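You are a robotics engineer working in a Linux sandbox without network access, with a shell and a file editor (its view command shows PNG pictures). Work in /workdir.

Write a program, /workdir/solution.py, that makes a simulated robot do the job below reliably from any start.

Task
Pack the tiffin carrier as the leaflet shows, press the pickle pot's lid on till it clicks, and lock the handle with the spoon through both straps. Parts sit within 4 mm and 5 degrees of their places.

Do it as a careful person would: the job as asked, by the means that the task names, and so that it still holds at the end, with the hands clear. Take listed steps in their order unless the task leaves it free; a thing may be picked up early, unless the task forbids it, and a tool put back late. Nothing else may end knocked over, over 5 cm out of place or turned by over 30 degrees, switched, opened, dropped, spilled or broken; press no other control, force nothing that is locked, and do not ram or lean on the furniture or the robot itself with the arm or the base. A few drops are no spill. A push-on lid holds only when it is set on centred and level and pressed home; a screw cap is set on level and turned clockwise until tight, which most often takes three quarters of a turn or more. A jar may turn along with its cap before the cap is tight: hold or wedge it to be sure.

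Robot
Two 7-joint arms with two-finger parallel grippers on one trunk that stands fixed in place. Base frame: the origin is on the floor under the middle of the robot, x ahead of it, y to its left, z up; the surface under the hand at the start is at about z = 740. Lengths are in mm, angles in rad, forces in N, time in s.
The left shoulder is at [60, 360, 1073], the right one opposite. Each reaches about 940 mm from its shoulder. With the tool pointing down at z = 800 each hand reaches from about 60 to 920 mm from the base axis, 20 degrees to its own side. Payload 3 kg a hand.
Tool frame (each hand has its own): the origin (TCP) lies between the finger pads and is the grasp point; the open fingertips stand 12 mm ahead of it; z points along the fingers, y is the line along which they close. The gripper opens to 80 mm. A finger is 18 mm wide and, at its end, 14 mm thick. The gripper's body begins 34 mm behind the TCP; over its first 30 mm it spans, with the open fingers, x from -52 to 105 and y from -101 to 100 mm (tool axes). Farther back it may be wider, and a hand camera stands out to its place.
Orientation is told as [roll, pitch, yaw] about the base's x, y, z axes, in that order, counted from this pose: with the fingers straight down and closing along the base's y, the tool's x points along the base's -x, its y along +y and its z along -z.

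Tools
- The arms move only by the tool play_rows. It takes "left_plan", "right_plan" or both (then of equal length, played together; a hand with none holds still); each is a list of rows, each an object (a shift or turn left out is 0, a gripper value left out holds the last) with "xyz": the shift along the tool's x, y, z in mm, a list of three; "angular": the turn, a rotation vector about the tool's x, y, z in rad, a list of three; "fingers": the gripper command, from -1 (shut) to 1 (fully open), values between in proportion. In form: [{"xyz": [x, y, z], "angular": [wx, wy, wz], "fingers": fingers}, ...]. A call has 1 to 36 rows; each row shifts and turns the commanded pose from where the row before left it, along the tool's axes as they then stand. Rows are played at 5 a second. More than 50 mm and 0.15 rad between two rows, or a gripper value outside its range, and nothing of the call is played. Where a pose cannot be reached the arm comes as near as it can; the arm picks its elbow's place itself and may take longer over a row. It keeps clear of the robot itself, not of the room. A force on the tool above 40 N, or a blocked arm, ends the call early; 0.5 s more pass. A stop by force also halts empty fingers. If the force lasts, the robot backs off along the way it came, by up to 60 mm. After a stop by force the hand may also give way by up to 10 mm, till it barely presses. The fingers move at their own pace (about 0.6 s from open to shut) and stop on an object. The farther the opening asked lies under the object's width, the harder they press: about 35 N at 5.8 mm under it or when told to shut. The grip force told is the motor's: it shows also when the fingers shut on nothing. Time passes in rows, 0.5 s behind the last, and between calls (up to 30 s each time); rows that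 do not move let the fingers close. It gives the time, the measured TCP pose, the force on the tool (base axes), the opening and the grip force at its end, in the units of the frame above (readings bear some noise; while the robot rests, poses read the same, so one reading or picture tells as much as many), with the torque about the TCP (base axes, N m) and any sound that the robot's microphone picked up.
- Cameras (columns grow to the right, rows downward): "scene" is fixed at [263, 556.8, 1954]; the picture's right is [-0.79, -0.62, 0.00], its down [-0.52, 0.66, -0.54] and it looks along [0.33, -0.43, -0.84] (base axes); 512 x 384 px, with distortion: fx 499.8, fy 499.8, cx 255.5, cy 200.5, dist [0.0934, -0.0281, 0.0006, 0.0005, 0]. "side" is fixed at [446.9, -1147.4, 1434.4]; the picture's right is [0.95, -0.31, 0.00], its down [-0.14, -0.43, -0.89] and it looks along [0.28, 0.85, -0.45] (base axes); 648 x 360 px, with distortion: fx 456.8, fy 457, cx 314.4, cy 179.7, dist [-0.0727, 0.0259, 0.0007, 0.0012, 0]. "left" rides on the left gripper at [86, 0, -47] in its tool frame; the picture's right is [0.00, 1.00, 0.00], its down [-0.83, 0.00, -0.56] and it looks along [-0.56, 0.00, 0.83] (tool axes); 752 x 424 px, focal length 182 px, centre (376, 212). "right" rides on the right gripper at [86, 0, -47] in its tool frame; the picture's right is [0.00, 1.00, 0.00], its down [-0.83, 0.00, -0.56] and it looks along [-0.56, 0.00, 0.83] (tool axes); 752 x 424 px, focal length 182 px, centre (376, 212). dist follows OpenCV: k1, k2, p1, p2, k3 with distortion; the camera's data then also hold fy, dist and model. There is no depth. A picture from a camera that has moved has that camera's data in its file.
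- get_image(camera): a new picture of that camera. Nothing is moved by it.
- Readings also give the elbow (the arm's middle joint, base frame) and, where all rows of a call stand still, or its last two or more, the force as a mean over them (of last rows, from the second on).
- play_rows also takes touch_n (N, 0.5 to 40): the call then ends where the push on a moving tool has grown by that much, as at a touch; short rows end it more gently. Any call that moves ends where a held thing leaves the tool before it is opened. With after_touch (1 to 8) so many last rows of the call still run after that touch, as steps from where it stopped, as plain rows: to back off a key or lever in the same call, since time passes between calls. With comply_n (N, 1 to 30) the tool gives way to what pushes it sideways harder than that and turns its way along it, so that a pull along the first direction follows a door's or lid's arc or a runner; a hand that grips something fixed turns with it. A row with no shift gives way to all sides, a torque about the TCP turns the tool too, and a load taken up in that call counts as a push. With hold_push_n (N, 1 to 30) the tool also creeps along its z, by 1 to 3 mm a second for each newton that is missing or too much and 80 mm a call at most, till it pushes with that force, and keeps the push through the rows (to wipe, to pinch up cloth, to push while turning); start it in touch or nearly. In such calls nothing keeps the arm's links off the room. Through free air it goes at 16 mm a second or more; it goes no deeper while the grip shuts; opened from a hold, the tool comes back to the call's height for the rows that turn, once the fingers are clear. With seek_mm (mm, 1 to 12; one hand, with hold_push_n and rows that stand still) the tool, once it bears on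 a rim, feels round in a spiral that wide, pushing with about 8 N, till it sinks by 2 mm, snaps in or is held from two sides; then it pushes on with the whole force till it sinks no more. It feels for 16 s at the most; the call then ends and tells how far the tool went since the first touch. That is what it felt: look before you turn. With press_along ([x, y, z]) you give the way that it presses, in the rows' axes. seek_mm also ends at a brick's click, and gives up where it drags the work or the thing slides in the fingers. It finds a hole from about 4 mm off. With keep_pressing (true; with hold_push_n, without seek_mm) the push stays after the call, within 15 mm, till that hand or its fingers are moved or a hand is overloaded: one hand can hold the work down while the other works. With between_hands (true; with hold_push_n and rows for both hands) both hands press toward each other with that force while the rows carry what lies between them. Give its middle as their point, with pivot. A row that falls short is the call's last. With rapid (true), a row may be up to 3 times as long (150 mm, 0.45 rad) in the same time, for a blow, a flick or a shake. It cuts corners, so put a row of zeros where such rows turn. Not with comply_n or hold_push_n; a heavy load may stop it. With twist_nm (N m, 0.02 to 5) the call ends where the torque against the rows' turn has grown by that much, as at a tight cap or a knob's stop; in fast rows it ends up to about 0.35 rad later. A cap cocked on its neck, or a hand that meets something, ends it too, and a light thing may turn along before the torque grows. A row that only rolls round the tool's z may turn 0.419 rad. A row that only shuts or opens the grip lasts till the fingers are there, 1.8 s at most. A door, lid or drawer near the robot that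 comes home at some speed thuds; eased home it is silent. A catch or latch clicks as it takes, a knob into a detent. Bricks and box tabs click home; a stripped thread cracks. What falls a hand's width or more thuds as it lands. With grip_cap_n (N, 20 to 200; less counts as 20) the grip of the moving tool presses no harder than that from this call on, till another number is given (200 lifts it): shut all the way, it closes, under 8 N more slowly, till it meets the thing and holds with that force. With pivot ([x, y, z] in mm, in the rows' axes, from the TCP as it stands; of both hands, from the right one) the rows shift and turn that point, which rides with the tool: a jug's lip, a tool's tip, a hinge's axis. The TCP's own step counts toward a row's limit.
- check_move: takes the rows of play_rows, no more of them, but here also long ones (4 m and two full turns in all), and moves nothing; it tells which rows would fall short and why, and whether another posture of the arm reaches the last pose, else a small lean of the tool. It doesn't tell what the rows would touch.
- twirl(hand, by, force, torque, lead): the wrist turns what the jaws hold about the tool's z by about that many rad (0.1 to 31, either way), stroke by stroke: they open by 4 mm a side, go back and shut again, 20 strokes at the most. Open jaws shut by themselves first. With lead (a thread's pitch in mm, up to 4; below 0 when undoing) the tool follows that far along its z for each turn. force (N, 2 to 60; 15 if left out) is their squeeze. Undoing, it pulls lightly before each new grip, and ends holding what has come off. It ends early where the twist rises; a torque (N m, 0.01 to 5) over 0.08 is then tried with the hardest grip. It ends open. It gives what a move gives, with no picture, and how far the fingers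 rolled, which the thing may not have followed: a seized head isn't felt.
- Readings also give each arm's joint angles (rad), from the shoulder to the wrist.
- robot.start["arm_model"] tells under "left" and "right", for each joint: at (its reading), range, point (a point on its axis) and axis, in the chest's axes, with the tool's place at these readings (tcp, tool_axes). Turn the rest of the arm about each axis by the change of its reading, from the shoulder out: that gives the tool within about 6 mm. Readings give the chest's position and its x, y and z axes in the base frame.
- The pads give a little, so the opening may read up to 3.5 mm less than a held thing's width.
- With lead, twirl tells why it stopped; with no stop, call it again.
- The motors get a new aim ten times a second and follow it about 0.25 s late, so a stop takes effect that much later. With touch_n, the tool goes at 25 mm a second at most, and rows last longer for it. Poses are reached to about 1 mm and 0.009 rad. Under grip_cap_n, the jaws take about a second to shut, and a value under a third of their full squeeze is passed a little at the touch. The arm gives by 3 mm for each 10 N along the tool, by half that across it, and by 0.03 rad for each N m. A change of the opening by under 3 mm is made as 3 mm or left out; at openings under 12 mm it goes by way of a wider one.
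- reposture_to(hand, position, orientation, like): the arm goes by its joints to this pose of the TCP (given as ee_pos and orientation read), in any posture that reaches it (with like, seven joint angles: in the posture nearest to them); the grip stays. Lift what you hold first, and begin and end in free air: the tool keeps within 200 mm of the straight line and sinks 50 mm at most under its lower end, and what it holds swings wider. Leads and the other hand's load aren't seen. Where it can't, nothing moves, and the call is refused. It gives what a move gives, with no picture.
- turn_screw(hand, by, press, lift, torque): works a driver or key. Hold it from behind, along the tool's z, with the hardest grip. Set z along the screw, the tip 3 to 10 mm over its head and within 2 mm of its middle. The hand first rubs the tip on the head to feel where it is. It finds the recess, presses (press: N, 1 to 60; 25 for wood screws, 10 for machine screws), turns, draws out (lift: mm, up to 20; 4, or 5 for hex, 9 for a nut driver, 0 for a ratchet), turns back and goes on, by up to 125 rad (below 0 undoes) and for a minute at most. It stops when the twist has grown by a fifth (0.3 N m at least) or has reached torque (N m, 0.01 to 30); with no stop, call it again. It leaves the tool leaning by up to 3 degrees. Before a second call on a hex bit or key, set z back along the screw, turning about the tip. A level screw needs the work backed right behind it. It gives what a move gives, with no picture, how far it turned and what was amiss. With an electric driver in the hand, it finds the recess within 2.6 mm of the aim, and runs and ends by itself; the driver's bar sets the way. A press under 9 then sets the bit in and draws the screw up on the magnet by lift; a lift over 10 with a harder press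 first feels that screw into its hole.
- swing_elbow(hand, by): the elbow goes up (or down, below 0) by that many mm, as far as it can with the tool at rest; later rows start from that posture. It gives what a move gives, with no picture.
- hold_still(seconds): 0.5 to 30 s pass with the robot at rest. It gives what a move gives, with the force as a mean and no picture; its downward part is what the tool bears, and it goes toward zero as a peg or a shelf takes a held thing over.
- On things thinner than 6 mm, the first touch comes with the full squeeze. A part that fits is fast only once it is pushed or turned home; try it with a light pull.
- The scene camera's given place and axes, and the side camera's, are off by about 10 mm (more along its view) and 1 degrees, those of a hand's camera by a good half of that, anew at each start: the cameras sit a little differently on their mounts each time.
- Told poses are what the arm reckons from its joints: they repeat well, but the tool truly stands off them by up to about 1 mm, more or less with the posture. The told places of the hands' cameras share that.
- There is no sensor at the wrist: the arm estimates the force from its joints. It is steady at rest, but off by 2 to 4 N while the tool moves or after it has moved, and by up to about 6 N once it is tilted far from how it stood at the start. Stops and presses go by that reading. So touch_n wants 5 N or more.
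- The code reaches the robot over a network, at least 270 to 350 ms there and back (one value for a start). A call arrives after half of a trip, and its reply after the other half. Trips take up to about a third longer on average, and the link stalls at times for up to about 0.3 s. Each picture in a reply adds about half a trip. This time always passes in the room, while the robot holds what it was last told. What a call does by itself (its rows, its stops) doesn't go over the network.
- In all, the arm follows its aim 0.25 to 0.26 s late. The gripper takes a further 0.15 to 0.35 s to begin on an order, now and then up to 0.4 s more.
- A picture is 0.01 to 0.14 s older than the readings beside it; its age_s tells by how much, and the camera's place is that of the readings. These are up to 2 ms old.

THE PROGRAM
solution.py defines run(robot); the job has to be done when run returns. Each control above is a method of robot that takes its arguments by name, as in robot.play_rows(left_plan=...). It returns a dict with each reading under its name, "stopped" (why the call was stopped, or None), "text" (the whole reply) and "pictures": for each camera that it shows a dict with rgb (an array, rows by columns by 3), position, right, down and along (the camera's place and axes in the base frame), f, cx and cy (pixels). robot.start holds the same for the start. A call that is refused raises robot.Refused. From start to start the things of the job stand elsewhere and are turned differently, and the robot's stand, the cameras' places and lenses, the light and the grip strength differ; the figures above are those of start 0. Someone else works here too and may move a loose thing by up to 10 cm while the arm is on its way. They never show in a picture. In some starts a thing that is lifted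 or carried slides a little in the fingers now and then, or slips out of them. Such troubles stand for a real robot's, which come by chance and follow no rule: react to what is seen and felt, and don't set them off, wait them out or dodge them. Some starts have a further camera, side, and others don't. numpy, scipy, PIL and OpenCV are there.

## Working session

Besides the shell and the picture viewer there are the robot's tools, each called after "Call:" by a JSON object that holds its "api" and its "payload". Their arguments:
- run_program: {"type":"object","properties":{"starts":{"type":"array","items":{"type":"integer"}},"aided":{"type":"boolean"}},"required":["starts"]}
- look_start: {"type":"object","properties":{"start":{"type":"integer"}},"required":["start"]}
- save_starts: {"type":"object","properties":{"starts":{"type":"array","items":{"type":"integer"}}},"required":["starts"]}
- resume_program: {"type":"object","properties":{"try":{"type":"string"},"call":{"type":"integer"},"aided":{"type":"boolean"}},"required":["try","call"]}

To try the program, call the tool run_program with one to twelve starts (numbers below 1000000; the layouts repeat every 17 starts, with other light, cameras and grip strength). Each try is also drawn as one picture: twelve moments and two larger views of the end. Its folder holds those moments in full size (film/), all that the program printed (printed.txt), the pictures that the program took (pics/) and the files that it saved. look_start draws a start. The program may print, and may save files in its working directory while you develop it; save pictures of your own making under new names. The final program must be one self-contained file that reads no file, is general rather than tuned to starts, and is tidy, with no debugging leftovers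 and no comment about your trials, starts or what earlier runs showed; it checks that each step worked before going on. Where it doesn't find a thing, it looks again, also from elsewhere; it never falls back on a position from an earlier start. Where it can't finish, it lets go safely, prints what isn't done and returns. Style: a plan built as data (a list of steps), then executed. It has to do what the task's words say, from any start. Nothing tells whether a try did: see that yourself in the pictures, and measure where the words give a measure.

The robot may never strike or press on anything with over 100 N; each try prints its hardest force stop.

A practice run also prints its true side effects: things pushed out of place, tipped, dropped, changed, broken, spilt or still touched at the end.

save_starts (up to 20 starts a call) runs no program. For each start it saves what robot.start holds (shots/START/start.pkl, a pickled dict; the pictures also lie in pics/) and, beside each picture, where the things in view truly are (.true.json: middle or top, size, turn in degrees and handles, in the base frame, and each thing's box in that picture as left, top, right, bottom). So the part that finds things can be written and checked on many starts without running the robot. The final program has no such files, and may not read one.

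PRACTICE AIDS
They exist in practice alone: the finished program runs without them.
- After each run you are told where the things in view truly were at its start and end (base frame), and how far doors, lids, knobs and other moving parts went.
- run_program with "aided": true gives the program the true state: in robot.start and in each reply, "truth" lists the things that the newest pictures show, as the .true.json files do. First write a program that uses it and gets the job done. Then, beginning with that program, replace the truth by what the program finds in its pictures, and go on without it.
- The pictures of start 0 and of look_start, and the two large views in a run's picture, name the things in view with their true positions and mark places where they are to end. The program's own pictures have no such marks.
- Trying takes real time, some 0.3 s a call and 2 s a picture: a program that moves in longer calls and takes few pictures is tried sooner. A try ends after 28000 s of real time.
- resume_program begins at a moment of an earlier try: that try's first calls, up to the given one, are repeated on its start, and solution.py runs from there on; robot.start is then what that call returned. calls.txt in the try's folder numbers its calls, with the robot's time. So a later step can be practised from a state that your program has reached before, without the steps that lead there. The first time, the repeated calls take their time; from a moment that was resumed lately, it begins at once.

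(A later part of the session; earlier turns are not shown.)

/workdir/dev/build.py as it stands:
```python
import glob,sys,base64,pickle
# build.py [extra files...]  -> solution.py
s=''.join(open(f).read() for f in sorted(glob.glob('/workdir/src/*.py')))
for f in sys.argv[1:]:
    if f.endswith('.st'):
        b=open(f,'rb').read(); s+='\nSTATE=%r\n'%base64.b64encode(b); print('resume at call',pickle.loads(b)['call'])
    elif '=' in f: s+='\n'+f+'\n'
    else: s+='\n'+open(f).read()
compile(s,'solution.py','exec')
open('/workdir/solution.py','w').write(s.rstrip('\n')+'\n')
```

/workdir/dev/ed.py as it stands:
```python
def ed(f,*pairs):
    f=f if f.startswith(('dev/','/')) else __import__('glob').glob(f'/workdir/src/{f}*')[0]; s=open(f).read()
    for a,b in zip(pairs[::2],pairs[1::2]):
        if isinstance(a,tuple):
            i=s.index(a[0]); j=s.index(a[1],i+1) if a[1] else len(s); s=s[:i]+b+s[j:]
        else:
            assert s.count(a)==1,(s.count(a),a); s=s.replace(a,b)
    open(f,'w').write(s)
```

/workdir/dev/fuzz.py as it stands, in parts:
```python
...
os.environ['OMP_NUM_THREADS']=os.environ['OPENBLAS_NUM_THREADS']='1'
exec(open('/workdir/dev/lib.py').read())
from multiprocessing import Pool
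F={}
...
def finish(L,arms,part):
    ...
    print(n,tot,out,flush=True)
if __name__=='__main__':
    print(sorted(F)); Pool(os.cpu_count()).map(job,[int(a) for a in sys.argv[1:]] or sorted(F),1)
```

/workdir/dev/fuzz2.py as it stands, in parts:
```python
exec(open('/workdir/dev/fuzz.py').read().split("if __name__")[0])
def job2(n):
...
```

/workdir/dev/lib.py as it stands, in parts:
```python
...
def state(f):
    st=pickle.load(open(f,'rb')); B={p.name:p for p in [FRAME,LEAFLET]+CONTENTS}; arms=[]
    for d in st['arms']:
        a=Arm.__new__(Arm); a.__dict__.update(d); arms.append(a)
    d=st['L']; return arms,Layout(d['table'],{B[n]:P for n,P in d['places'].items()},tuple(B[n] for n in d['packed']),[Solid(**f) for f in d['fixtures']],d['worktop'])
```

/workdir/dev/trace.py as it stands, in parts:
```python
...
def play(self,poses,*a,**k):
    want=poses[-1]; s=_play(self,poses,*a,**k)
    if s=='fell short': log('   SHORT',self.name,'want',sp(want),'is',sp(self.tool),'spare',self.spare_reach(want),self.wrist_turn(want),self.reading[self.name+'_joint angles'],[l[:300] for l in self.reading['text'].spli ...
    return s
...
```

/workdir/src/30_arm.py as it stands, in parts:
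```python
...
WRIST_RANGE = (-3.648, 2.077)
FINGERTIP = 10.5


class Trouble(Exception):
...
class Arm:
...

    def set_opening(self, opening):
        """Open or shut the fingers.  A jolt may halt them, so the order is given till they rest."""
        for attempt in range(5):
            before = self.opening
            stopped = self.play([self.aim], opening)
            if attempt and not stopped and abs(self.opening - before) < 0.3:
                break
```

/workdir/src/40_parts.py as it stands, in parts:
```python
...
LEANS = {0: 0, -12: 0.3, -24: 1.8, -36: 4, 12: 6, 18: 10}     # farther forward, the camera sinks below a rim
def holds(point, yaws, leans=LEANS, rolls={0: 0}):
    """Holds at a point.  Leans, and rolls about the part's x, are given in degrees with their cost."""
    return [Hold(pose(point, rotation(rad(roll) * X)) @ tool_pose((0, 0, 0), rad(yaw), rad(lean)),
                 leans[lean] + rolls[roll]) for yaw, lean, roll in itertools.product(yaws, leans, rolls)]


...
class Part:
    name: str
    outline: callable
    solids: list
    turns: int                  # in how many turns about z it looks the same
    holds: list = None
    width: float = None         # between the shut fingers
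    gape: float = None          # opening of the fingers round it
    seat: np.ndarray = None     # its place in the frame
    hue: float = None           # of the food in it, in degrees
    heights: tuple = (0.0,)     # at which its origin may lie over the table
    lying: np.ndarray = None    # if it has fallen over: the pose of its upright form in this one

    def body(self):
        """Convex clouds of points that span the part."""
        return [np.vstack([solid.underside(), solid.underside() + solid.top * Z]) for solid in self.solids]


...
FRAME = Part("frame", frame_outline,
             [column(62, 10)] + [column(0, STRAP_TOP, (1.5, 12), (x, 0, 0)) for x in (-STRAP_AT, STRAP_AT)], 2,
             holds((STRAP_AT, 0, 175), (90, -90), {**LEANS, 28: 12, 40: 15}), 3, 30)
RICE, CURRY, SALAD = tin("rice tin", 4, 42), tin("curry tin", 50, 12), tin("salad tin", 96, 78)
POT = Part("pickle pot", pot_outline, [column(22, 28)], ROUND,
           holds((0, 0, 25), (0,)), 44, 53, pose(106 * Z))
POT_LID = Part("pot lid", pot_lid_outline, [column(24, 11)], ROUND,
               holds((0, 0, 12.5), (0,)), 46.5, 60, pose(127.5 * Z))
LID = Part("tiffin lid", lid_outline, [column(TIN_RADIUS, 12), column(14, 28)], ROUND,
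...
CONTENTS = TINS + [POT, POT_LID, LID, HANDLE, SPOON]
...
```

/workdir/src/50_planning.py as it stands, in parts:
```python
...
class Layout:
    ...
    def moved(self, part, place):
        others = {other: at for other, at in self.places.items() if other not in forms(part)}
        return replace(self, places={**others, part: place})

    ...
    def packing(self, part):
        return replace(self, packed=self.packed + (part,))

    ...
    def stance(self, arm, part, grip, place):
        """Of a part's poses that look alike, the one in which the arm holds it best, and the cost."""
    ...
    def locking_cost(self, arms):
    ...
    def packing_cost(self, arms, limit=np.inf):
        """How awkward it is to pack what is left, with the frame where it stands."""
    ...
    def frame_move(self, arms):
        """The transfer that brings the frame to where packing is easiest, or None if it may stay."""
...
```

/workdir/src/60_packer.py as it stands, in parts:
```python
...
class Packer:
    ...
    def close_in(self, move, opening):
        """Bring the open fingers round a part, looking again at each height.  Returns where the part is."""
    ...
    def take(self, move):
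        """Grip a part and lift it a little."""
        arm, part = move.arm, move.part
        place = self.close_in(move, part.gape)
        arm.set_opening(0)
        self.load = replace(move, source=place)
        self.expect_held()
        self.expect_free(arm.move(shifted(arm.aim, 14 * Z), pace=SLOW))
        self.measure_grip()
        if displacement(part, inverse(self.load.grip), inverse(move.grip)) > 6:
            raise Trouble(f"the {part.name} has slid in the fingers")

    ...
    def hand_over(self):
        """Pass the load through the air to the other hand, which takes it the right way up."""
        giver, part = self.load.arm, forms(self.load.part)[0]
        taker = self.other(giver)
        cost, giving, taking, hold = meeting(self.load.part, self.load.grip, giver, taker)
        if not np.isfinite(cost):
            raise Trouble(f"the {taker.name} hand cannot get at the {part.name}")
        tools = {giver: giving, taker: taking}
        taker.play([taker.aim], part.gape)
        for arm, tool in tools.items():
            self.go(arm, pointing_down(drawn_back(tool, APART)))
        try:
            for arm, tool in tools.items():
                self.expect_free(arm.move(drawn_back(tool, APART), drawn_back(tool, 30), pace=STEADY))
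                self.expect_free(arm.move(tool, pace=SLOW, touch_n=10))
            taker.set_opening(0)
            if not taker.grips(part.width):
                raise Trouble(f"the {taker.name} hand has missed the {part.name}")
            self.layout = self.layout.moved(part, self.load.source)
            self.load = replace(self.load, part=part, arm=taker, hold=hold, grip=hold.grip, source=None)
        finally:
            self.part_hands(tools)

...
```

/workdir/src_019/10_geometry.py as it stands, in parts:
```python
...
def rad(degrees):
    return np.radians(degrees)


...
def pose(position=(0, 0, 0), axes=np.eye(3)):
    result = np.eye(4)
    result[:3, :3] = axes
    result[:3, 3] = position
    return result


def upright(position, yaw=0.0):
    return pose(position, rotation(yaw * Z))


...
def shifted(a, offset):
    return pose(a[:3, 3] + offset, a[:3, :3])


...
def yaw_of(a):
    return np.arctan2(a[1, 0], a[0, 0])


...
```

Call:
{"api": "run_program", "payload": {"starts": [42,43,44,45,46,47,48,49,50,51,52,53]}}

```text
start 42: the program ran to its end; ended at 761 s after 486 calls; force stops 0; side effects: none; picture: runs/031_start42/film.png
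truly, at the start (base frame, mm): tiffin frame middle [809.0, 120.0, 837.0], turned -46.0 degrees; chicken rice tin middle [626.0, 280.0, 766.0], turned 94.0 degrees; curry tin middle [907.0, -106.0, 766.0], turned -104.0 degrees; salad tin middle [952.0, 286.0, 766.0], turned -91.0 degrees; pickle pot middle [776.0, 446.0, 754.0], turned 22.0 degrees; tiffin lid middle [670.0, -316.0, 754.0], turned 147.0 degrees; tiffin handle middle [815.0, -334.0, 765.0], turned -65.0 degrees; tiffin spoon middle [669.0, -93.0, 759.0], turned -93.0 degrees; pickle pot lid middle [679.0, 439.0, 746.0], turned -140.0 degrees; spoon rest middle [669.0, -93.0, 749.0], turned -93.0 degrees
truly, at the end (base frame, mm): tiffin frame middle [649.0, 84.0, 837.0], turned -111.0 degrees; chicken rice tin middle [649.0, 85.0, 770.0], turned -6.0 degrees; curry tin middle [649.0, 85.0, 816.0], turned -151.0 degrees; salad tin middle [648.0, 85.0, 862.0], turned 31.0 degrees; pickle pot middle [649.0, 85.0, 860.0], turned -60.0 degrees; tiffin lid middle [649.0, 85.0, 896.0], turned -159.0 degrees; tiffin handle middle [648.0, 83.0, 935.0], turned 69.0 degrees; tiffin spoon middle [645.0, 72.0, 915.0], turned -111.0 degrees; pickle pot lid middle [649.0, 85.0, 872.0], turned 154.0 degrees
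Trying to set the curry tin on the rice tin: the curry tin is not where it was.
Trying to lay the tiffin lid on the salad tin: a move ended early (stopped in row 5 (right hand): the held thing left the tool; the commanded pose is now the measured one).
Trying to lay the tiffin lid on the salad tin: a move ended early (stopped in row 9 (right hand): the held thing left the tool; the commanded pose is now the measured one).
The tiffin carrier is packed and locked.

start 43: the program ran to its end; ended at 603 s after 369 calls; force stops 0; side effects: none; picture: runs/031_start43/film.png
truly, at the start (base frame, mm): tiffin frame middle [749.0, 50.0, 837.0], turned 66.0 degrees; chicken rice tin middle [634.0, 248.0, 766.0], turned 124.0 degrees; curry tin middle [797.0, -173.0, 766.0], turned 77.0 degrees; salad tin middle [829.0, 277.0, 766.0], turned -107.0 degrees; pickle pot middle [602.0, 460.0, 754.0], turned 25.0 degrees; tiffin lid middle [629.0, -179.0, 754.0], turned -63.0 degrees; tiffin handle middle [728.0, -387.0, 765.0], turned 34.0 degrees; tiffin spoon middle [586.0, 28.0, 759.0], turned -119.0 degrees; pickle pot lid middle [801.0, 435.0, 746.0], turned 59.0 degrees; spoon rest middle [586.0, 28.0, 749.0], turned -119.0 degrees
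truly, at the end (base frame, mm): tiffin frame middle [749.0, 50.0, 837.0], turned 66.0 degrees; chicken rice tin middle [750.0, 51.0, 770.0], turned 30.0 degrees; curry tin middle [749.0, 50.0, 816.0], turned 114.0 degrees; salad tin middle [748.0, 50.0, 862.0], turned 179.0 degrees; pickle pot middle [750.0, 50.0, 860.0], turned 34.0 degrees; tiffin lid middle [749.0, 50.0, 896.0], turned 133.0 degrees; tiffin handle middle [749.0, 50.0, 935.0], turned 66.0 degrees; tiffin spoon middle [743.0, 38.0, 915.0], turned -114.0 degrees; pickle pot lid middle [750.0, 50.0, 872.0], turned 74.0 degrees
Trying to lay the tiffin lid on the salad tin: the tiffin lid is not where it was.
The tiffin carrier is packed and locked.

start 44: the program ran to its end; ended at 629 s after 396 calls; force stops 0; side effects: none; picture: runs/031_start44/film.png
truly, at the start (base frame, mm): tiffin frame middle [756.0, 14.0, 837.0], turned 147.0 degrees; chicken rice tin middle [676.0, 271.0, 766.0], turned 82.0 degrees; curry tin middle [807.0, -190.0, 766.0], turned 98.0 degrees; salad tin middle [838.0, 246.0, 766.0], turned -13.0 degrees; pickle pot middle [695.0, 158.0, 754.0], turned -98.0 degrees; tiffin lid middle [639.0, -206.0, 754.0], turned 158.0 degrees; tiffin handle middle [679.0, -446.0, 765.0], turned 130.0 degrees; tiffin spoon middle [599.0, 66.0, 759.0], turned -70.0 degrees; pickle pot lid middle [819.0, 363.0, 746.0], turned 119.0 degrees; spoon rest middle [599.0, 66.0, 749.0], turned -70.0 degrees
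truly, at the end (base frame, mm): tiffin frame middle [781.0, 77.0, 837.0], turned 89.0 degrees; chicken rice tin middle [781.0, 76.0, 770.0], turned 1.0 degrees; curry tin middle [781.0, 77.0, 816.0], turned 167.0 degrees; salad tin middle [781.0, 77.0, 862.0], turned -46.0 degrees; pickle pot middle [782.0, 77.0, 860.0], turned -136.0 degrees; tiffin lid middle [782.0, 77.0, 896.0], turned -123.0 degrees; tiffin handle middle [781.0, 76.0, 935.0], turned -90.0 degrees; tiffin spoon middle [781.0, 64.0, 915.0], turned -91.0 degrees; pickle pot lid middle [782.0, 77.0, 872.0], turned 67.0 degrees
Trying to slip the handle over both straps: a move ended early (stopped in row 12 (right hand): the held thing left the tool; the commanded pose is now the measured one).
The tiffin carrier is packed and locked.

start 45: the program ran to its end; ended at 649 s after 432 calls; force stops 0; side effects: none; picture: runs/031_start45/film.png
truly, at the start (base frame, mm): tiffin frame middle [819.0, 104.0, 837.0], turned 45.0 degrees; chicken rice tin middle [639.0, 364.0, 766.0], turned 105.0 degrees; curry tin middle [750.0, -137.0, 766.0], turned 176.0 degrees; salad tin middle [806.0, 282.0, 766.0], turned -103.0 degrees; pickle pot middle [741.0, 516.0, 754.0], turned -30.0 degrees; tiffin lid middle [595.0, -100.0, 754.0], turned 118.0 degrees; tiffin handle middle [812.0, -325.0, 765.0], turned 60.0 degrees; tiffin spoon middle [559.0, 169.0, 759.0], turned -85.0 degrees; pickle pot lid middle [676.0, 205.0, 746.0], turned -98.0 degrees; spoon rest middle [559.0, 169.0, 749.0], turned -85.0 degrees
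truly, at the end (base frame, mm): tiffin frame middle [727.0, 16.0, 837.0], turned 71.0 degrees; chicken rice tin middle [727.0, 16.0, 770.0], turned 8.0 degrees; curry tin middle [727.0, 16.0, 816.0], turned 167.0 degrees; salad tin middle [727.0, 16.0, 862.0], turned 154.0 degrees; pickle pot middle [728.0, 15.0, 860.0], turned -107.0 degrees; tiffin lid middle [726.0, 16.0, 896.0], turned 68.0 degrees; tiffin handle middle [726.0, 15.0, 935.0], turned 72.0 degrees; tiffin spoon middle [722.0, 5.0, 915.0], turned -109.0 degrees; pickle pot lid middle [728.0, 15.0, 872.0], turned -157.0 degrees
Trying to set the curry tin on the rice tin: a move ended early (stopped in row 4 (right hand): the held thing left the tool; the commanded pose is now the measured one).
Trying to set the pickle pot in the salad tin: the pickle pot is not in the fingers.
The tiffin carrier is packed and locked.

start 46: the program ran to its end; ended at 635 s after 401 calls; force stops 0; side effects: none; picture: runs/031_start46/film.png
truly, at the start (base frame, mm): tiffin frame middle [787.0, 135.0, 837.0], turned 98.0 degrees; chicken rice tin middle [631.0, 233.0, 766.0], turned -170.0 degrees; curry tin middle [830.0, -80.0, 766.0], turned -32.0 degrees; salad tin middle [916.0, 312.0, 766.0], turned -8.0 degrees; pickle pot middle [825.0, 440.0, 754.0], turned -177.0 degrees; tiffin lid middle [654.0, -221.0, 754.0], turned 119.0 degrees; tiffin handle middle [760.0, -416.0, 765.0], turned 136.0 degrees; tiffin spoon middle [585.0, 27.0, 759.0], turned -110.0 degrees; pickle pot lid middle [580.0, 385.0, 746.0], turned 40.0 degrees; spoon rest middle [585.0, 27.0, 749.0], turned -110.0 degrees
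truly, at the end (base frame, mm): tiffin frame middle [701.0, 101.0, 837.0], turned 69.0 degrees; chicken rice tin middle [702.0, 101.0, 770.0], turned 100.0 degrees; curry tin middle [703.0, 101.0, 816.0], turned -63.0 degrees; salad tin middle [702.0, 101.0, 862.0], turned 25.0 degrees; pickle pot middle [703.0, 101.0, 860.0], turned 103.0 degrees; tiffin lid middle [702.0, 101.0, 896.0], turned -41.0 degrees; tiffin handle middle [702.0, 100.0, 935.0], turned -111.0 degrees; tiffin spoon middle [697.0, 90.0, 915.0], turned -110.0 degrees; pickle pot lid middle [703.0, 101.0, 872.0], turned -29.0 degrees
Trying to stand the frame where both hands reach it: the frame is not where it was.
The tiffin carrier is packed and locked.

start 47: the program ran to its end; ended at 361 s after 221 calls; force stops 0; side effects: none; picture: runs/031_start47/film.png
truly, at the start (base frame, mm): tiffin frame middle [764.0, -53.0, 837.0], turned -90.0 degrees; chicken rice tin middle [609.0, 244.0, 766.0], turned -124.0 degrees; curry tin middle [813.0, -251.0, 766.0], turned -47.0 degrees; salad tin middle [826.0, 257.0, 766.0], turned 142.0 degrees; pickle pot middle [557.0, 31.0, 754.0], turned -70.0 degrees; tiffin lid middle [607.0, -173.0, 754.0], turned -103.0 degrees; tiffin handle middle [653.0, -474.0, 765.0], turned 177.0 degrees; tiffin spoon middle [635.0, 37.0, 759.0], turned -99.0 degrees; pickle pot lid middle [759.0, 123.0, 746.0], turned 161.0 degrees; spoon rest middle [635.0, 37.0, 749.0], turned -99.0 degrees
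truly, at the end (base frame, mm): tiffin frame middle [737.0, 24.0, 837.0], turned -110.0 degrees; chicken rice tin middle [737.0, 23.0, 770.0], turned 147.0 degrees; curry tin middle [737.0, 25.0, 816.0], turned 6.0 degrees; salad tin middle [737.0, 24.0, 862.0], turned 61.0 degrees; pickle pot middle [737.0, 26.0, 860.0], turned -109.0 degrees; tiffin lid middle [607.0, -173.0, 754.0], turned -103.0 degrees; tiffin handle middle [653.0, -474.0, 765.0], turned 177.0 degrees; tiffin spoon middle [635.0, 37.0, 759.0], turned -99.0 degrees; pickle pot lid middle [759.0, 123.0, 746.0], turned 161.0 degrees
Trying to lay the pot's lid on the pot: no arm can bring the pot lid to its place.
Trying to lay the pot's lid on the pot: no arm can bring the pot lid to its place.
Trying to lay the pot's lid on the pot: no arm can bring the pot lid to its place.
Trying to lay the pot's lid on the pot: no arm can bring the pot lid to its place.
Trying to lay the pot's lid on the pot: no arm can bring the pot lid to its place.
Trying to lay the pot's lid on the pot: no arm can bring the pot lid to its place.
Trying to lay the pot's lid on the pot: no arm can bring the pot lid to its place.
Trying to lay the pot's lid on the pot: no arm can bring the pot lid to its place.
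Trying to lay the pot's lid on the pot: no arm can bring the pot lid to its place.
Trying to lay the pot's lid on the pot: no arm can bring the pot lid to its place.
Not done: lay the pot's lid on the pot; press the pot's lid on till it clicks; lay the tiffin lid on the salad tin; slip the handle over both straps; lock the handle with the spoon; take the hands away.

start 48: the program ran to its end; ended at 579 s after 385 calls; force stops 0; side effects: none; picture: runs/031_start48/film.png
truly, at the start (base frame, mm): tiffin frame middle [821.0, 43.0, 837.0], turned 77.0 degrees; chicken rice tin middle [640.0, 180.0, 766.0], turned 146.0 degrees; curry tin middle [826.0, -179.0, 766.0], turned 94.0 degrees; salad tin middle [812.0, 226.0, 766.0], turned 110.0 degrees; pickle pot middle [782.0, 368.0, 754.0], turned -38.0 degrees; tiffin lid middle [656.0, -232.0, 754.0], turned 160.0 degrees; tiffin handle middle [709.0, -449.0, 765.0], turned 90.0 degrees; tiffin spoon middle [587.0, -40.0, 759.0], turned -108.0 degrees; pickle pot lid middle [626.0, 357.0, 746.0], turned -163.0 degrees; spoon rest middle [587.0, -40.0, 749.0], turned -108.0 degrees
truly, at the end (base frame, mm): tiffin frame middle [727.0, 70.0, 837.0], turned 70.0 degrees; chicken rice tin middle [727.0, 71.0, 770.0], turned 57.0 degrees; curry tin middle [727.0, 70.0, 816.0], turned 124.0 degrees; salad tin middle [728.0, 70.0, 862.0], turned 69.0 degrees; pickle pot middle [729.0, 70.0, 860.0], turned -104.0 degrees; tiffin lid middle [727.0, 69.0, 896.0], turned 0.0 degrees; tiffin handle middle [727.0, 68.0, 935.0], turned 69.0 degrees; tiffin spoon middle [722.0, 58.0, 915.0], turned -110.0 degrees; pickle pot lid middle [729.0, 70.0, 872.0], turned 126.0 degrees
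The tiffin carrier is packed and locked.

start 49: the program ran to its end; ended at 625 s after 408 calls; force stops 0; side effects: none; picture: runs/031_start49/film.png
truly, at the start (base frame, mm): tiffin frame middle [821.0, 177.0, 837.0], turned -79.0 degrees; chicken rice tin middle [641.0, 311.0, 766.0], turned -82.0 degrees; curry tin middle [793.0, 0.0, 766.0], turned -52.0 degrees; salad tin middle [812.0, 340.0, 766.0], turned 67.0 degrees; pickle pot middle [604.0, 440.0, 754.0], turned 58.0 degrees; tiffin lid middle [620.0, -98.0, 754.0], turned -94.0 degrees; tiffin handle middle [763.0, -252.0, 765.0], turned -110.0 degrees; tiffin spoon middle [628.0, 125.0, 759.0], turned -87.0 degrees; pickle pot lid middle [650.0, 546.0, 746.0], turned -90.0 degrees; spoon rest middle [628.0, 125.0, 749.0], turned -87.0 degrees
truly, at the end (base frame, mm): tiffin frame middle [723.0, 194.0, 837.0], turned -110.0 degrees; chicken rice tin middle [722.0, 194.0, 770.0], turned 168.0 degrees; curry tin middle [722.0, 195.0, 816.0], turned 118.0 degrees; salad tin middle [722.0, 194.0, 862.0], turned -14.0 degrees; pickle pot middle [723.0, 193.0, 860.0], turned 77.0 degrees; tiffin lid middle [722.0, 194.0, 896.0], turned -24.0 degrees; tiffin handle middle [722.0, 195.0, 935.0], turned 69.0 degrees; tiffin spoon middle [719.0, 182.0, 915.0], turned -110.0 degrees; pickle pot lid middle [723.0, 193.0, 872.0], turned -80.0 degrees
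The tiffin carrier is packed and locked.

start 50: the program ran to its end; ended at 559 s after 367 calls; force stops 0; side effects: tf pot broken; picture: runs/031_start50/film.png
truly, at the start (base frame, mm): tiffin frame middle [725.0, 10.0, 837.0], turned -107.0 degrees; chicken rice tin middle [670.0, 251.0, 766.0], turned 92.0 degrees; curry tin middle [812.0, -325.0, 766.0], turned -49.0 degrees; salad tin middle [832.0, 256.0, 766.0], turned 94.0 degrees; pickle pot middle [581.0, 403.0, 754.0], turned -144.0 degrees; tiffin lid middle [598.0, -190.0, 754.0], turned -91.0 degrees; tiffin handle middle [621.0, -305.0, 765.0], turned -11.0 degrees; tiffin spoon middle [582.0, 4.0, 759.0], turned -92.0 degrees; pickle pot lid middle [839.0, 378.0, 746.0], turned 11.0 degrees; spoon rest middle [582.0, 4.0, 749.0], turned -92.0 degrees
truly, at the end (base frame, mm): tiffin frame middle [681.0, 58.0, 837.0], turned -111.0 degrees; chicken rice tin middle [681.0, 58.0, 770.0], turned 2.0 degrees; curry tin middle [681.0, 59.0, 816.0], turned 9.0 degrees; salad tin middle [682.0, 59.0, 862.0], turned -8.0 degrees; pickle pot middle [681.0, 57.0, 860.0], turned 145.0 degrees; tiffin lid middle [682.0, 59.0, 896.0], turned -112.0 degrees; tiffin handle middle [681.0, 58.0, 935.0], turned 69.0 degrees; tiffin spoon middle [677.0, 46.0, 915.0], turned -111.0 degrees; pickle pot lid middle [681.0, 57.0, 872.0], turned 70.0 degrees
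The tiffin carrier is packed and locked.

start 51: the program ran to its end; ended at 575 s after 370 calls; force stops 0; side effects: none; picture: runs/031_start51/film.png
truly, at the start (base frame, mm): tiffin frame middle [831.0, -1.0, 837.0], turned -177.0 degrees; chicken rice tin middle [651.0, 153.0, 766.0], turned -88.0 degrees; curry tin middle [831.0, -208.0, 766.0], turned 103.0 degrees; salad tin middle [846.0, 207.0, 766.0], turned 78.0 degrees; pickle pot middle [746.0, 353.0, 754.0], turned 118.0 degrees; tiffin lid middle [661.0, -288.0, 754.0], turned -31.0 degrees; tiffin handle middle [830.0, -376.0, 765.0], turned 74.0 degrees; tiffin spoon middle [653.0, -28.0, 759.0], turned -75.0 degrees; pickle pot lid middle [656.0, 379.0, 746.0], turned -33.0 degrees; spoon rest middle [653.0, -28.0, 749.0], turned -75.0 degrees
truly, at the end (base frame, mm): tiffin frame middle [736.0, 43.0, 837.0], turned -110.0 degrees; chicken rice tin middle [735.0, 45.0, 770.0], turned -86.0 degrees; curry tin middle [733.0, 44.0, 816.0], turned 116.0 degrees; salad tin middle [733.0, 43.0, 862.0], turned 37.0 degrees; pickle pot middle [733.0, 44.0, 860.0], turned 47.0 degrees; tiffin lid middle [734.0, 44.0, 896.0], turned 163.0 degrees; tiffin handle middle [735.0, 43.0, 935.0], turned 71.0 degrees; tiffin spoon middle [731.0, 34.0, 915.0], turned -110.0 degrees; pickle pot lid middle [733.0, 44.0, 872.0], turned -104.0 degrees
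The tiffin carrier is packed and locked.

start 52: the program ran to its end; ended at 594 s after 375 calls; force stops 0; side effects: tf pot broken; picture: runs/031_start52/film.png
truly, at the start (base frame, mm): tiffin frame middle [814.0, 30.0, 837.0], turned 44.0 degrees; chicken rice tin middle [664.0, 269.0, 766.0], turned -92.0 degrees; curry tin middle [808.0, -133.0, 766.0], turned 179.0 degrees; salad tin middle [825.0, 257.0, 766.0], turned -179.0 degrees; pickle pot middle [683.0, 490.0, 754.0], turned -124.0 degrees; tiffin lid middle [612.0, -159.0, 754.0], turned -90.0 degrees; tiffin handle middle [720.0, -372.0, 765.0], turned -80.0 degrees; tiffin spoon middle [605.0, 94.0, 759.0], turned -110.0 degrees; pickle pot lid middle [589.0, 429.0, 746.0], turned -44.0 degrees; spoon rest middle [605.0, 94.0, 749.0], turned -110.0 degrees
truly, at the end (base frame, mm): tiffin frame middle [716.0, 54.0, 837.0], turned 69.0 degrees; chicken rice tin middle [716.0, 52.0, 770.0], turned 156.0 degrees; curry tin middle [717.0, 54.0, 816.0], turned -172.0 degrees; salad tin middle [716.0, 52.0, 862.0], turned 118.0 degrees; pickle pot middle [715.0, 51.0, 860.0], turned 157.0 degrees; tiffin lid middle [717.0, 53.0, 896.0], turned -121.0 degrees; tiffin handle middle [716.0, 52.0, 935.0], turned 68.0 degrees; tiffin spoon middle [711.0, 44.0, 915.0], turned -111.0 degrees; pickle pot lid middle [715.0, 51.0, 872.0], turned -124.0 degrees
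The tiffin carrier is packed and locked.

start 53: the program ran to its end; ended at 729 s after 492 calls; force stops 0; side effects: none; picture: runs/031_start53/film.png
truly, at the start (base frame, mm): tiffin frame middle [802.0, -85.0, 837.0], turned -75.0 degrees; chicken rice tin middle [676.0, 281.0, 766.0], turned -172.0 degrees; curry tin middle [804.0, -370.0, 766.0], turned -65.0 degrees; salad tin middle [737.0, 71.0, 766.0], turned 177.0 degrees; pickle pot middle [791.0, 230.0, 754.0], turned 23.0 degrees; tiffin lid middle [627.0, -173.0, 754.0], turned -108.0 degrees; tiffin handle middle [619.0, -311.0, 765.0], turned 11.0 degrees; tiffin spoon middle [596.0, 22.0, 759.0], turned -101.0 degrees; pickle pot lid middle [630.0, 420.0, 746.0], turned -74.0 degrees; spoon rest middle [596.0, 22.0, 749.0], turned -101.0 degrees
truly, at the end (base frame, mm): tiffin frame middle [754.0, -86.0, 837.0], turned 67.0 degrees; chicken rice tin middle [754.0, -87.0, 770.0], turned 85.0 degrees; curry tin middle [754.0, -86.0, 816.0], turned 5.0 degrees; salad tin middle [754.0, -86.0, 862.0], turned 154.0 degrees; pickle pot middle [755.0, -86.0, 860.0], turned 16.0 degrees; tiffin lid middle [753.0, -85.0, 896.0], turned -111.0 degrees; tiffin handle middle [754.0, -86.0, 935.0], turned 69.0 degrees; tiffin spoon middle [749.0, -95.0, 915.0], turned -113.0 degrees; pickle pot lid middle [755.0, -86.0, 872.0], turned -97.0 degrees
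Trying to set the pickle pot in the salad tin: a move ended early (stopped in row 5 (left hand): the held thing left the tool; the commanded pose is now the measured one).
Trying to lay the pot's lid on the pot: a move ended early (stopped in row 8 (left hand): the held thing left the tool; the commanded pose is now the measured one).
The tiffin carrier is packed and locked.
```

```bash
cd /workdir; ls runs/031_start50 runs/031_start50/film; head -c 600 runs/031_start50/calls.txt; grep -l "broken" -r runs --include=*.txt --include=*.json 2>/dev/null | head; for s in 42 43 48 50 52; do echo $s; grep -n "hold_push" runs/031_start$s/calls.txt | cut -c1-200; done
```

```text
runs/031_start50:
calls.txt
film
film.png
pics
printed.txt
solution.py

runs/031_start50/film:
00_0s.png
01_26s.png
02_82s.png
03_99s.png
04_124s.png
05_157s.png
06_198s.png
07_250s.png
08_317s.png
09_370s.png
10_463s.png
11_559s.png
1 2.5 s play_rows
2 4.0 s play_rows
3 4.2 s get_image
4 7.0 s play_rows
5 7.4 s get_image
6 10.4 s play_rows
7 10.7 s get_image
8 13.7 s play_rows
9 14.0 s get_image
10 17.0 s play_rows
11 17.3 s get_image
12 21.1 s play_rows
13 21.4 s get_image
14 26.1 s play_rows
15 29.3 s play_rows
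16 29.6 s get_image
17 33.1 s play_rows
18 33.5 s get_image
19 36.6 s play_rows
20 36.9 s get_image
21 39.9 s play_rows
22 40.2 s get_image
23 43.2 s play_rows
24 43.5 s get_image
25 47.3 s play_rows
26 47.6 s get_image
27 82.0 s play_rows
28 83.4 s play_rows
29 86.8 s play_rows
30 87.1 s get_image
31 88.9 s play42
43
48
50
52
```

View /workdir/runs/031_start50/film.png

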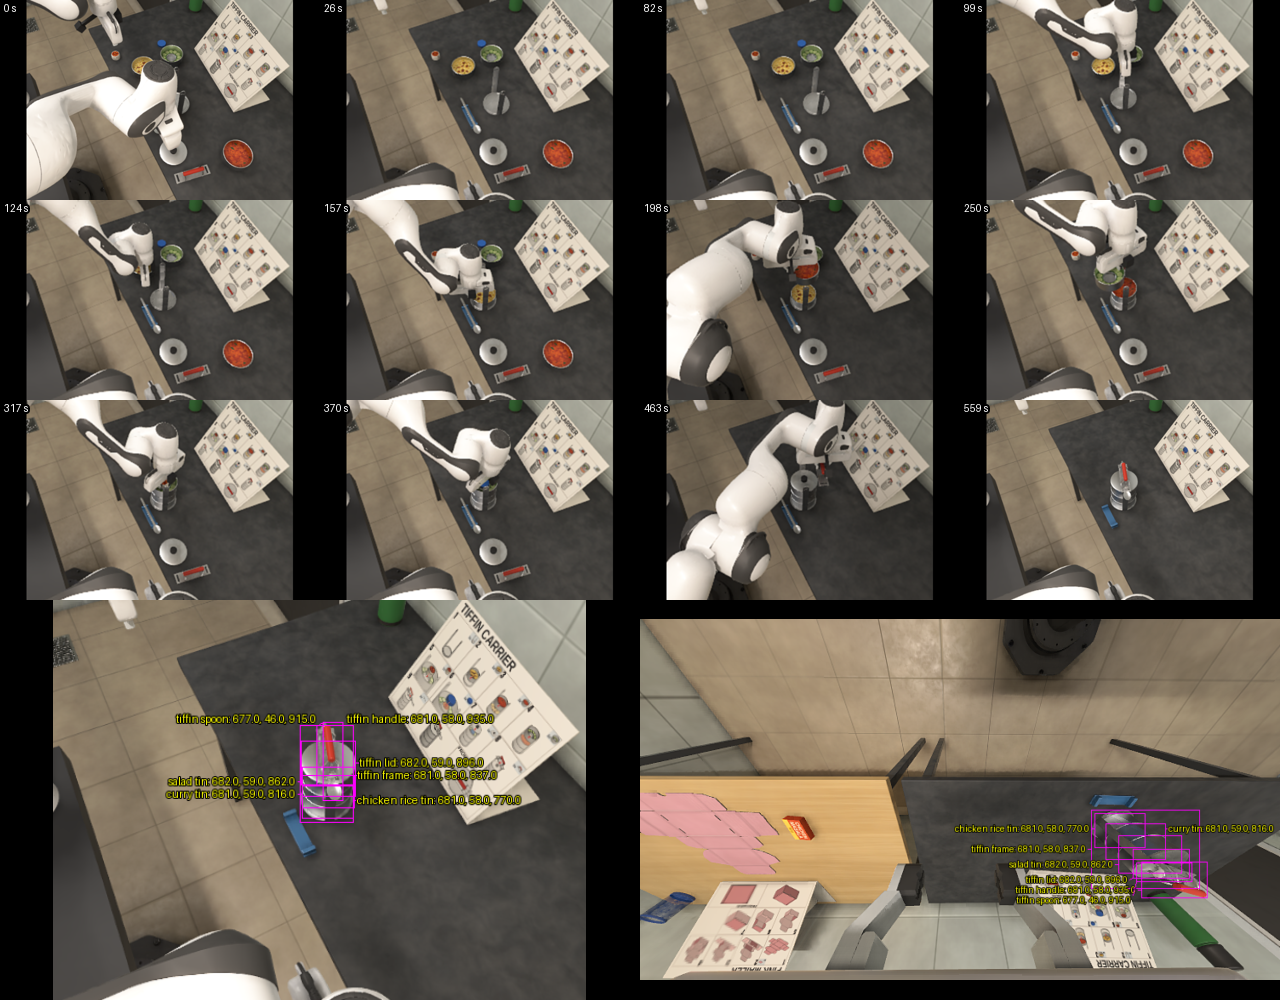

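```bash
cd /workdir; cp solution.py dev/clean_031.py; awk '$2>280 && $2<400' runs/031_start50/calls.txt | sed 's/ s play_rows/P/;s/ s get_image/I/' | tr '\n' ';'; ls runs/031_start50/pics | tr '\n' ' ' | cut -c1-400
cat > solution.py <<'E'
def run(robot):
    s=robot.start
    print({k:s[k] for k in s if k not in('pictures','text','truth','arm_model') and 'right' not in k})
    t=s.get('truth'); t=t.get('things',[]) if isinstance(t,dict) else t
    print([k for k in t or [] if 'pot' in k['name']])
E
```

```text
166 282.7P;167 283.0I;168 285.0P;169 285.3I;170 288.3P;171 288.6I;172 290.7P;173 291.7P;174 293.4P;175 293.6I;176 299.8P;177 300.1I;178 302.2P;179 302.6I;180 304.1P;181 304.4I;182 306.5P;183 306.8I;184 308.9P;185 309.2I;186 311.5P;187 311.9I;188 314.2P;189 314.5I;190 316.8P;191 317.1I;192 320.9P;193 322.2P;194 323.3P;195 324.9P;196 325.2I;197 326.4P;198 326.7I;199 328.7P;200 329.1I;201 330.7P;202 333.7P;203 334.1I;204 335.9P;205 336.2I;206 339.1P;207 339.5I;208 341.8P;209 342.8P;210 344.4P;211 344.8I;212 349.4P;213 349.8I;214 351.6P;215 351.9I;216 353.1P;217 353.4I;218 355.0P;219 355.4I;220 357.2P;221 357.5I;222 359.5P;223 359.8I;224 361.6P;225 361.9I;226 366.1P;227 367.5P;228 368.5P;229 370.1P;230 370.4I;231 372.0P;232 372.3I;233 374.1P;234 374.4I;235 376.2P;236 378.2P;237 379.2P;238 379.6I;239 380.9P;240 381.9P;241 383.0P;242 383.3I;243 385.2P;244 388.1P;245 390.1P;246 392.1P;247 393.3P;248 393.6I;249 395.1P;250 398.7P;251 399.9P;000_left.json 000_left.png 000_right.json 000_right.png 000_scene.json 000_scene.png 000_side.json 000_side.png 003_left.json 003_left.png 006_left.json 006_left.png 008_left.json 008_left.png 011_left.json 011_left.png 013_left.json 013_left.png 016_left.json 016_left.png 020_right.json 020_right.png 023_right.json 023_right.png 025_right.json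 025_right.png 028_right.json 028_right.png 030_right.
```

Call:
{"api": "resume_program", "payload": {"try": "031_start50", "call": 174, "aided": true}}

```text
start 50: the program ran to its end; ended at 294 s after 0 calls; force stops 0; side effects: tf pot broken; tf pot is still touched; picture: runs/032_start50/film.png
truly, at the start (base frame, mm): tiffin frame middle [725.0, 10.0, 837.0], turned -107.0 degrees; chicken rice tin middle [670.0, 251.0, 766.0], turned 92.0 degrees; curry tin middle [812.0, -325.0, 766.0], turned -49.0 degrees; salad tin middle [832.0, 256.0, 766.0], turned 94.0 degrees; pickle pot middle [581.0, 403.0, 754.0], turned -144.0 degrees; tiffin lid middle [598.0, -190.0, 754.0], turned -91.0 degrees; tiffin handle middle [621.0, -305.0, 765.0], turned -11.0 degrees; tiffin spoon middle [582.0, 4.0, 759.0], turned -92.0 degrees; pickle pot lid middle [839.0, 378.0, 746.0], turned 11.0 degrees; spoon rest middle [582.0, 4.0, 749.0], turned -92.0 degrees
truly, at the end (base frame, mm): tiffin frame middle [681.0, 58.0, 837.0], turned -111.0 degrees; chicken rice tin middle [681.0, 58.0, 770.0], turned 2.0 degrees; curry tin middle [681.0, 59.0, 816.0], turned 9.0 degrees; salad tin middle [682.0, 59.0, 862.0], turned -8.0 degrees; pickle pot middle [581.0, 403.0, 768.0], turned -143.0 degrees; tiffin lid middle [598.0, -190.0, 754.0], turned -91.0 degrees; tiffin handle middle [621.0, -305.0, 765.0], turned -11.0 degrees; tiffin spoon middle [582.0, 4.0, 759.0], turned -92.0 degrees; pickle pot lid middle [839.0, 378.0, 746.0], turned 11.0 degrees; spoon rest middle [582.0, 4.0, 749.0], turned -92.0 degrees
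{'stopped': None, 'time_s': 293.4, 'left_ee_pos': [580.6, 403.2, 779.1], 'left_orientation': [-0.005, 0.004, -0.002], 'left_wrist_force': [1.2, -0.7, -3.0], 'left_torque': [0.07, 0.11, -0.1], 'left_opening': 35.9, 'left_grasp_force': 37.6, 'left_joint angles': [-0.178, 0.483, 0.082, 2.29, -0.091, 0.375, -0.023], 'left_elbow': [278.0, 392.0, 1314.1], "left joints allow a turn about the tool's z of": [4.363, -2.967], 'chest position': [-0.0, -0.1, 1073.2], 'chest axes': [[1.0, 0.0, 0.0], [0.0, 1.0, 0.0], [0.0, 0.0, 1.0]]}
[{'name': 'pickle pot', 'centre': [581.0, 403.0, 768.0], 'size': [44.0, 44.0, 28.0], 'yaw': -143.0, 'tilt': 0, 'foot_top_z': [753.0, 782.0]}, {'name': 'pickle pot lid', 'centre': [839.0, 378.0, 746.0], 'size': [48.0, 48.0, 11.0], 'yaw': 11.0, 'tilt': 0, 'foot_top_z': [740.0, 751.0]}]
```

```bash
cd /workdir; python3 dev/build.py; for d in runs/02[07]_start*; do echo -n "$(basename $d) "; awk '/TAKE pickle pot/{f="pot"} /TAKE pot lid/{f="lid"} /held/&&f{match($0,/ o[0-9.]+/); printf "%s%s ",f,substr($0,RSTART,RLENGTH); f=""}' $d/log.txt; echo; done
cat > /tmp/r.py <<'E'
exec(open('/workdir/dev/lib.py').read())
arms,L=state('/workdir/runs/027_start30/state_1.st')
print({p.name:P[:2,3].round() for p,P in L.places.items()})
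m=L.frame_move(arms); print('planned',m.target[:2,3],np.degrees(yaw_of(m.target)),L.moved(FRAME,m.target).packing_cost(arms))
for xy in ((737,24),(735,22),(733,20),(737,20),(730,16)):
    M=replace(L.moved(FRAME,upright((*xy,740),rad(-110))),packed=(RICE,CURRY,SALAD,POT))
    c=[(round(M.stance(a,POT_LID,h.grip,M.places[POT_LID])[1]+h.cost,1),a.name,-np.degrees(np.arcsin(h.grip[2,0])).round()) for a in arms for h in POT_LID.holds]
    print(xy,sorted(c)[:3],round(L.moved(FRAME,upright((*xy,740),rad(-110))).packing_cost(arms),1))
E
python3 /tmp/r.py
```

```text
020_start13 pot o40.8 lid o46.8 lid o46.8 
020_start15 pot o40.3 pot o40.1 lid o46.2 
020_start17 pot o40.2 pot o40.2 lid o46.6 
020_start18 pot o40.5 lid o46.5 
020_start20 pot o39.6 lid o46.3 
020_start21 pot o41.0 lid o47.0 
020_start22 pot o40.5 lid o46.1 
020_start23 pot o40.3 pot o40.5 lid o46.6 
020_start24 pot o40.7 lid o46.8 lid o46.4 lid o46.4 lid o46.8 lid o46.4 lid o46.1 lid o45.7 lid o45.7 lid o45.7 lid o45.7 lid o45.7 
020_start27 pot o40.5 lid o46.6 
020_start29 pot o40.9 lid o46.2 
020_start8 pot o40.3 lid o46.8 
027_start30 pot o40.7 lid o46.8 lid o46.2 
027_start31 
027_start32 pot o40.9 lid o46.2 
027_start33 pot o39.5 lid o46.2 
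027_start34 pot o40.0 lid o46.6 
027_start35 pot o40.9 lid o46.5 
027_start36 pot o40.0 pot o40.7 
027_start37 
027_start38 pot o41.0 lid o46.7 
027_start39 pot o40.6 lid o45.8 
027_start40 pot o39.2 lid o46.5 
027_start41 pot o40.9 lid o46.9 
{'leaflet': array([ 973., -142.]), 'frame': array([764., -53.]), 'rice tin': array([609., 244.]), 'curry tin': array([ 813., -252.]), 'salad tin': array([827., 258.]), 'pickle pot': array([557.,  31.]), 'pot lid': array([760., 124.]), 'tiffin lid': array([ 607., -174.]), 'handle': array([ 652., -474.]), 'spoon': array([635.,  38.])}
planned [736.306  23.587] -110.00000000000001 54.47367216619754
(737, 24) [(np.float64(17.1), 'left', np.float64(18.0)), (np.float64(inf), 'left', np.float64(-36.0)), (np.float64(inf), 'left', np.float64(-24.0))] 54.0
(735, 22) [(np.float64(15.1), 'left', np.float64(18.0)), (np.float64(inf), 'left', np.float64(-36.0)), (np.float64(inf), 'left', np.float64(-24.0))] 1028.8
(733, 20) [(np.float64(12.3), 'left', np.float64(12.0)), (np.float64(13.5), 'left', np.float64(18.0)), (np.float64(inf), 'left', np.float64(-36.0))] 1021.4
(737, 20) [(np.float64(13.4), 'left', np.float64(12.0)), (np.float64(14.3), 'left', np.float64(18.0)), (np.float64(inf), 'left', np.float64(-36.0))] 1022.7
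(730, 16) [(np.float64(10.3), 'left', np.float64(12.0)), (np.float64(11.7), 'left', np.float64(18.0)), (np.float64(inf), 'left', np.float64(-36.0))] 1018.6
```

```bash
cd /workdir; cat > /tmp/e.py <<'E'
exec(open('dev/ed.py').read())
ed('30','''    def set_opening(self, opening):
        """Open or shut the fingers.  A jolt may halt them, so the order is given till they rest."""
        for attempt in range(5):
            before = self.opening
            stopped = self.play([self.aim], opening)
''','''    def set_opening(self, opening, **options):
        """Open or shut the fingers.  A jolt may halt them, so the order is given till they rest."""
        for attempt in range(5):
            before = self.opening
            stopped = self.play([self.aim], opening, **options)
''','''                break

''','''                break

    def shut_on(self, part):
        self.set_opening(0, grip_cap_n=part.squeeze)

''',"FINGERTIP = 10.5\n","FINGERTIP = 10.5\nGENTLE, FIRM = 20, 200      # limits of the grip's force, in N\n")
ed('40','''    heights: tuple = (0.0,) ''','''    squeeze: float = FIRM       # the most that it bears
    heights: tuple = (0.0,) ''',
'''44, 53, pose(106 * Z))''','''44, 53, pose(106 * Z), squeeze=GENTLE)''',
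'''holds((0, 0, 12.5), (0,)), 46.5, 60, pose(127.5 * Z))''','''holds((0, 0, 12.5), (0,), {**LEANS, 24: 11}), 46.5, 60, pose(127.5 * Z), squeeze=GENTLE)''')
ed('60','''        place = self.close_in(move, part.gape)
        arm.set_opening(0)
''','''        place = self.close_in(move, part.gape)
        arm.shut_on(part)
''','''                arm.set_opening(0)
            arm.set_opening(part.gape)''','''                arm.shut_on(part)
            arm.set_opening(part.gape)''','taker.set_opening(0)','taker.shut_on(part)')
E
python3 /tmp/e.py; grep -n "set_opening(0" src/*.py; nproc
cat > dev/fuzz3.py <<'E'
exec(open('/workdir/dev/fuzz.py').read().split("if __name__")[0])
def jitter(P,rng,s,a): return shifted(P,np.r_[rng.normal(0,s,2),0])@upright((0,0,0),rng.normal(0,a))
def check(L,arms):
    for part in CONTENTS[:-1]:
        if not finish(L,arms,part): return part.name
        L=L.packing(part)
    c=L.locking_cost(arms)
    return f'lock{c:.0f}' if c>250 else None
def job3(n):
    arms,L0=state(F[n]); rng=np.random.default_rng(n); out=[]
    for k in range(3):
        L=replace(L0,places={p:jitter(P,rng,.7,.005) for p,P in L0.places.items()})
        t=time.time(); m=L.frame_move(arms); t=time.time()-t; P=m.target if m else L.places[FRAME]
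        bad=[check(L.moved(FRAME,jitter(P,rng,1.5,.015)),arms) for _ in range(5)]
        out.append(f'{P[:2,3].round()} y{np.degrees(yaw_of(P)):.0f} c{L.moved(FRAME,P).packing_cost(arms):.0f} {t:.0f}s {[b for b in bad if b] or ""}')
    print(n,*out,sep=' | ',flush=True)
Pool(os.cpu_count()).map(job3,[int(a) for a in sys.argv[1:]] or sorted(F),1)
E
time python3 dev/fuzz3.py
```

```text
src/30_arm.py:186:        self.set_opening(0, grip_cap_n=part.squeeze)
2
1 | [725.  85.] y-110 c31 8s  | [725.  85.] y-110 c32 8s  | [725.  85.] y-110 c30 8s 
0 | [734.  43.] y-110 c49 9s  | [734.  43.] y-110 c48 9s  | [734.  43.] y-110 c49 9s 
3 | [728. 216.] y70 c49 9s  | [728. 216.] y70 c48 9s  | [728. 216.] y70 c50 9s 
2 | [756. -87.] y-110 c70 12s  | [756. -87.] y-110 c72 12s  | [756. -87.] y-110 c73 12s 
4 | [676. 155.] y70 c42 10s  | [676. 155.] y70 c43 11s  | [686. 155.] y70 c45 10s 
5 | [735. -93.] y90 c51 8s  | [735. -93.] y90 c51 8s  | [735. -93.] y90 c52 8s 
6 | [735.  12.] y90 c46 10s  | [735.  12.] y90 c45 9s  | [735.  12.] y90 c45 10s 
7 | [708.  25.] y70 c45 11s  | [708.  25.] y70 c44 10s  | [708.  25.] y70 c45 11s 
9 | [750.  53.] y66 c36 8s  | [749.  51.] y66 c34 8s  | [750.  53.] y67 c35 8s 
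8 | [649.  83.] y70 c70 15s  | [649.  83.] y70 c74 15s  | [649.  83.] y70 c73 14s 
10 | [781.  76.] y90 c77 11s  | [781.  76.] y90 c77 10s  | [781.  76.] y90 c79 11s 
11 | [727.  14.] y-110 c41 7s  | [727.  14.] y-110 c42 8s  | [727.  14.] y-110 c41 8s 
12 | [701. 100.] y70 c40 10s  | [701. 100.] y70 c40 10s  | [701. 100.] y70 c40 10s 
14 | [726.  72.] y-110 c34 9s  | [726.  72.] y-110 c33 9s  | [726.  72.] y-110 c35 9s 
13 | [736.  24.] y-110 c53 14s  | [736.  24.] y-110 c54 14s ['lock1000', 'lock1000'] | [736.  24.] y-110 c56 13s ['lock1000', 'lock1000', 'lock1000']
15 | [734. 195.] y70 c40 8s  | [734. 195.] y70 c39 8s  | [724. 195.] y70 c41 8s 
16 | [682.  59.] y70 c30 8s  | [682.  59.] y70 c31 8s  | [682.  59.] y70 c30 8s 
real	4m47.277s
user	9m28.341s
sys	0m0.047s
```

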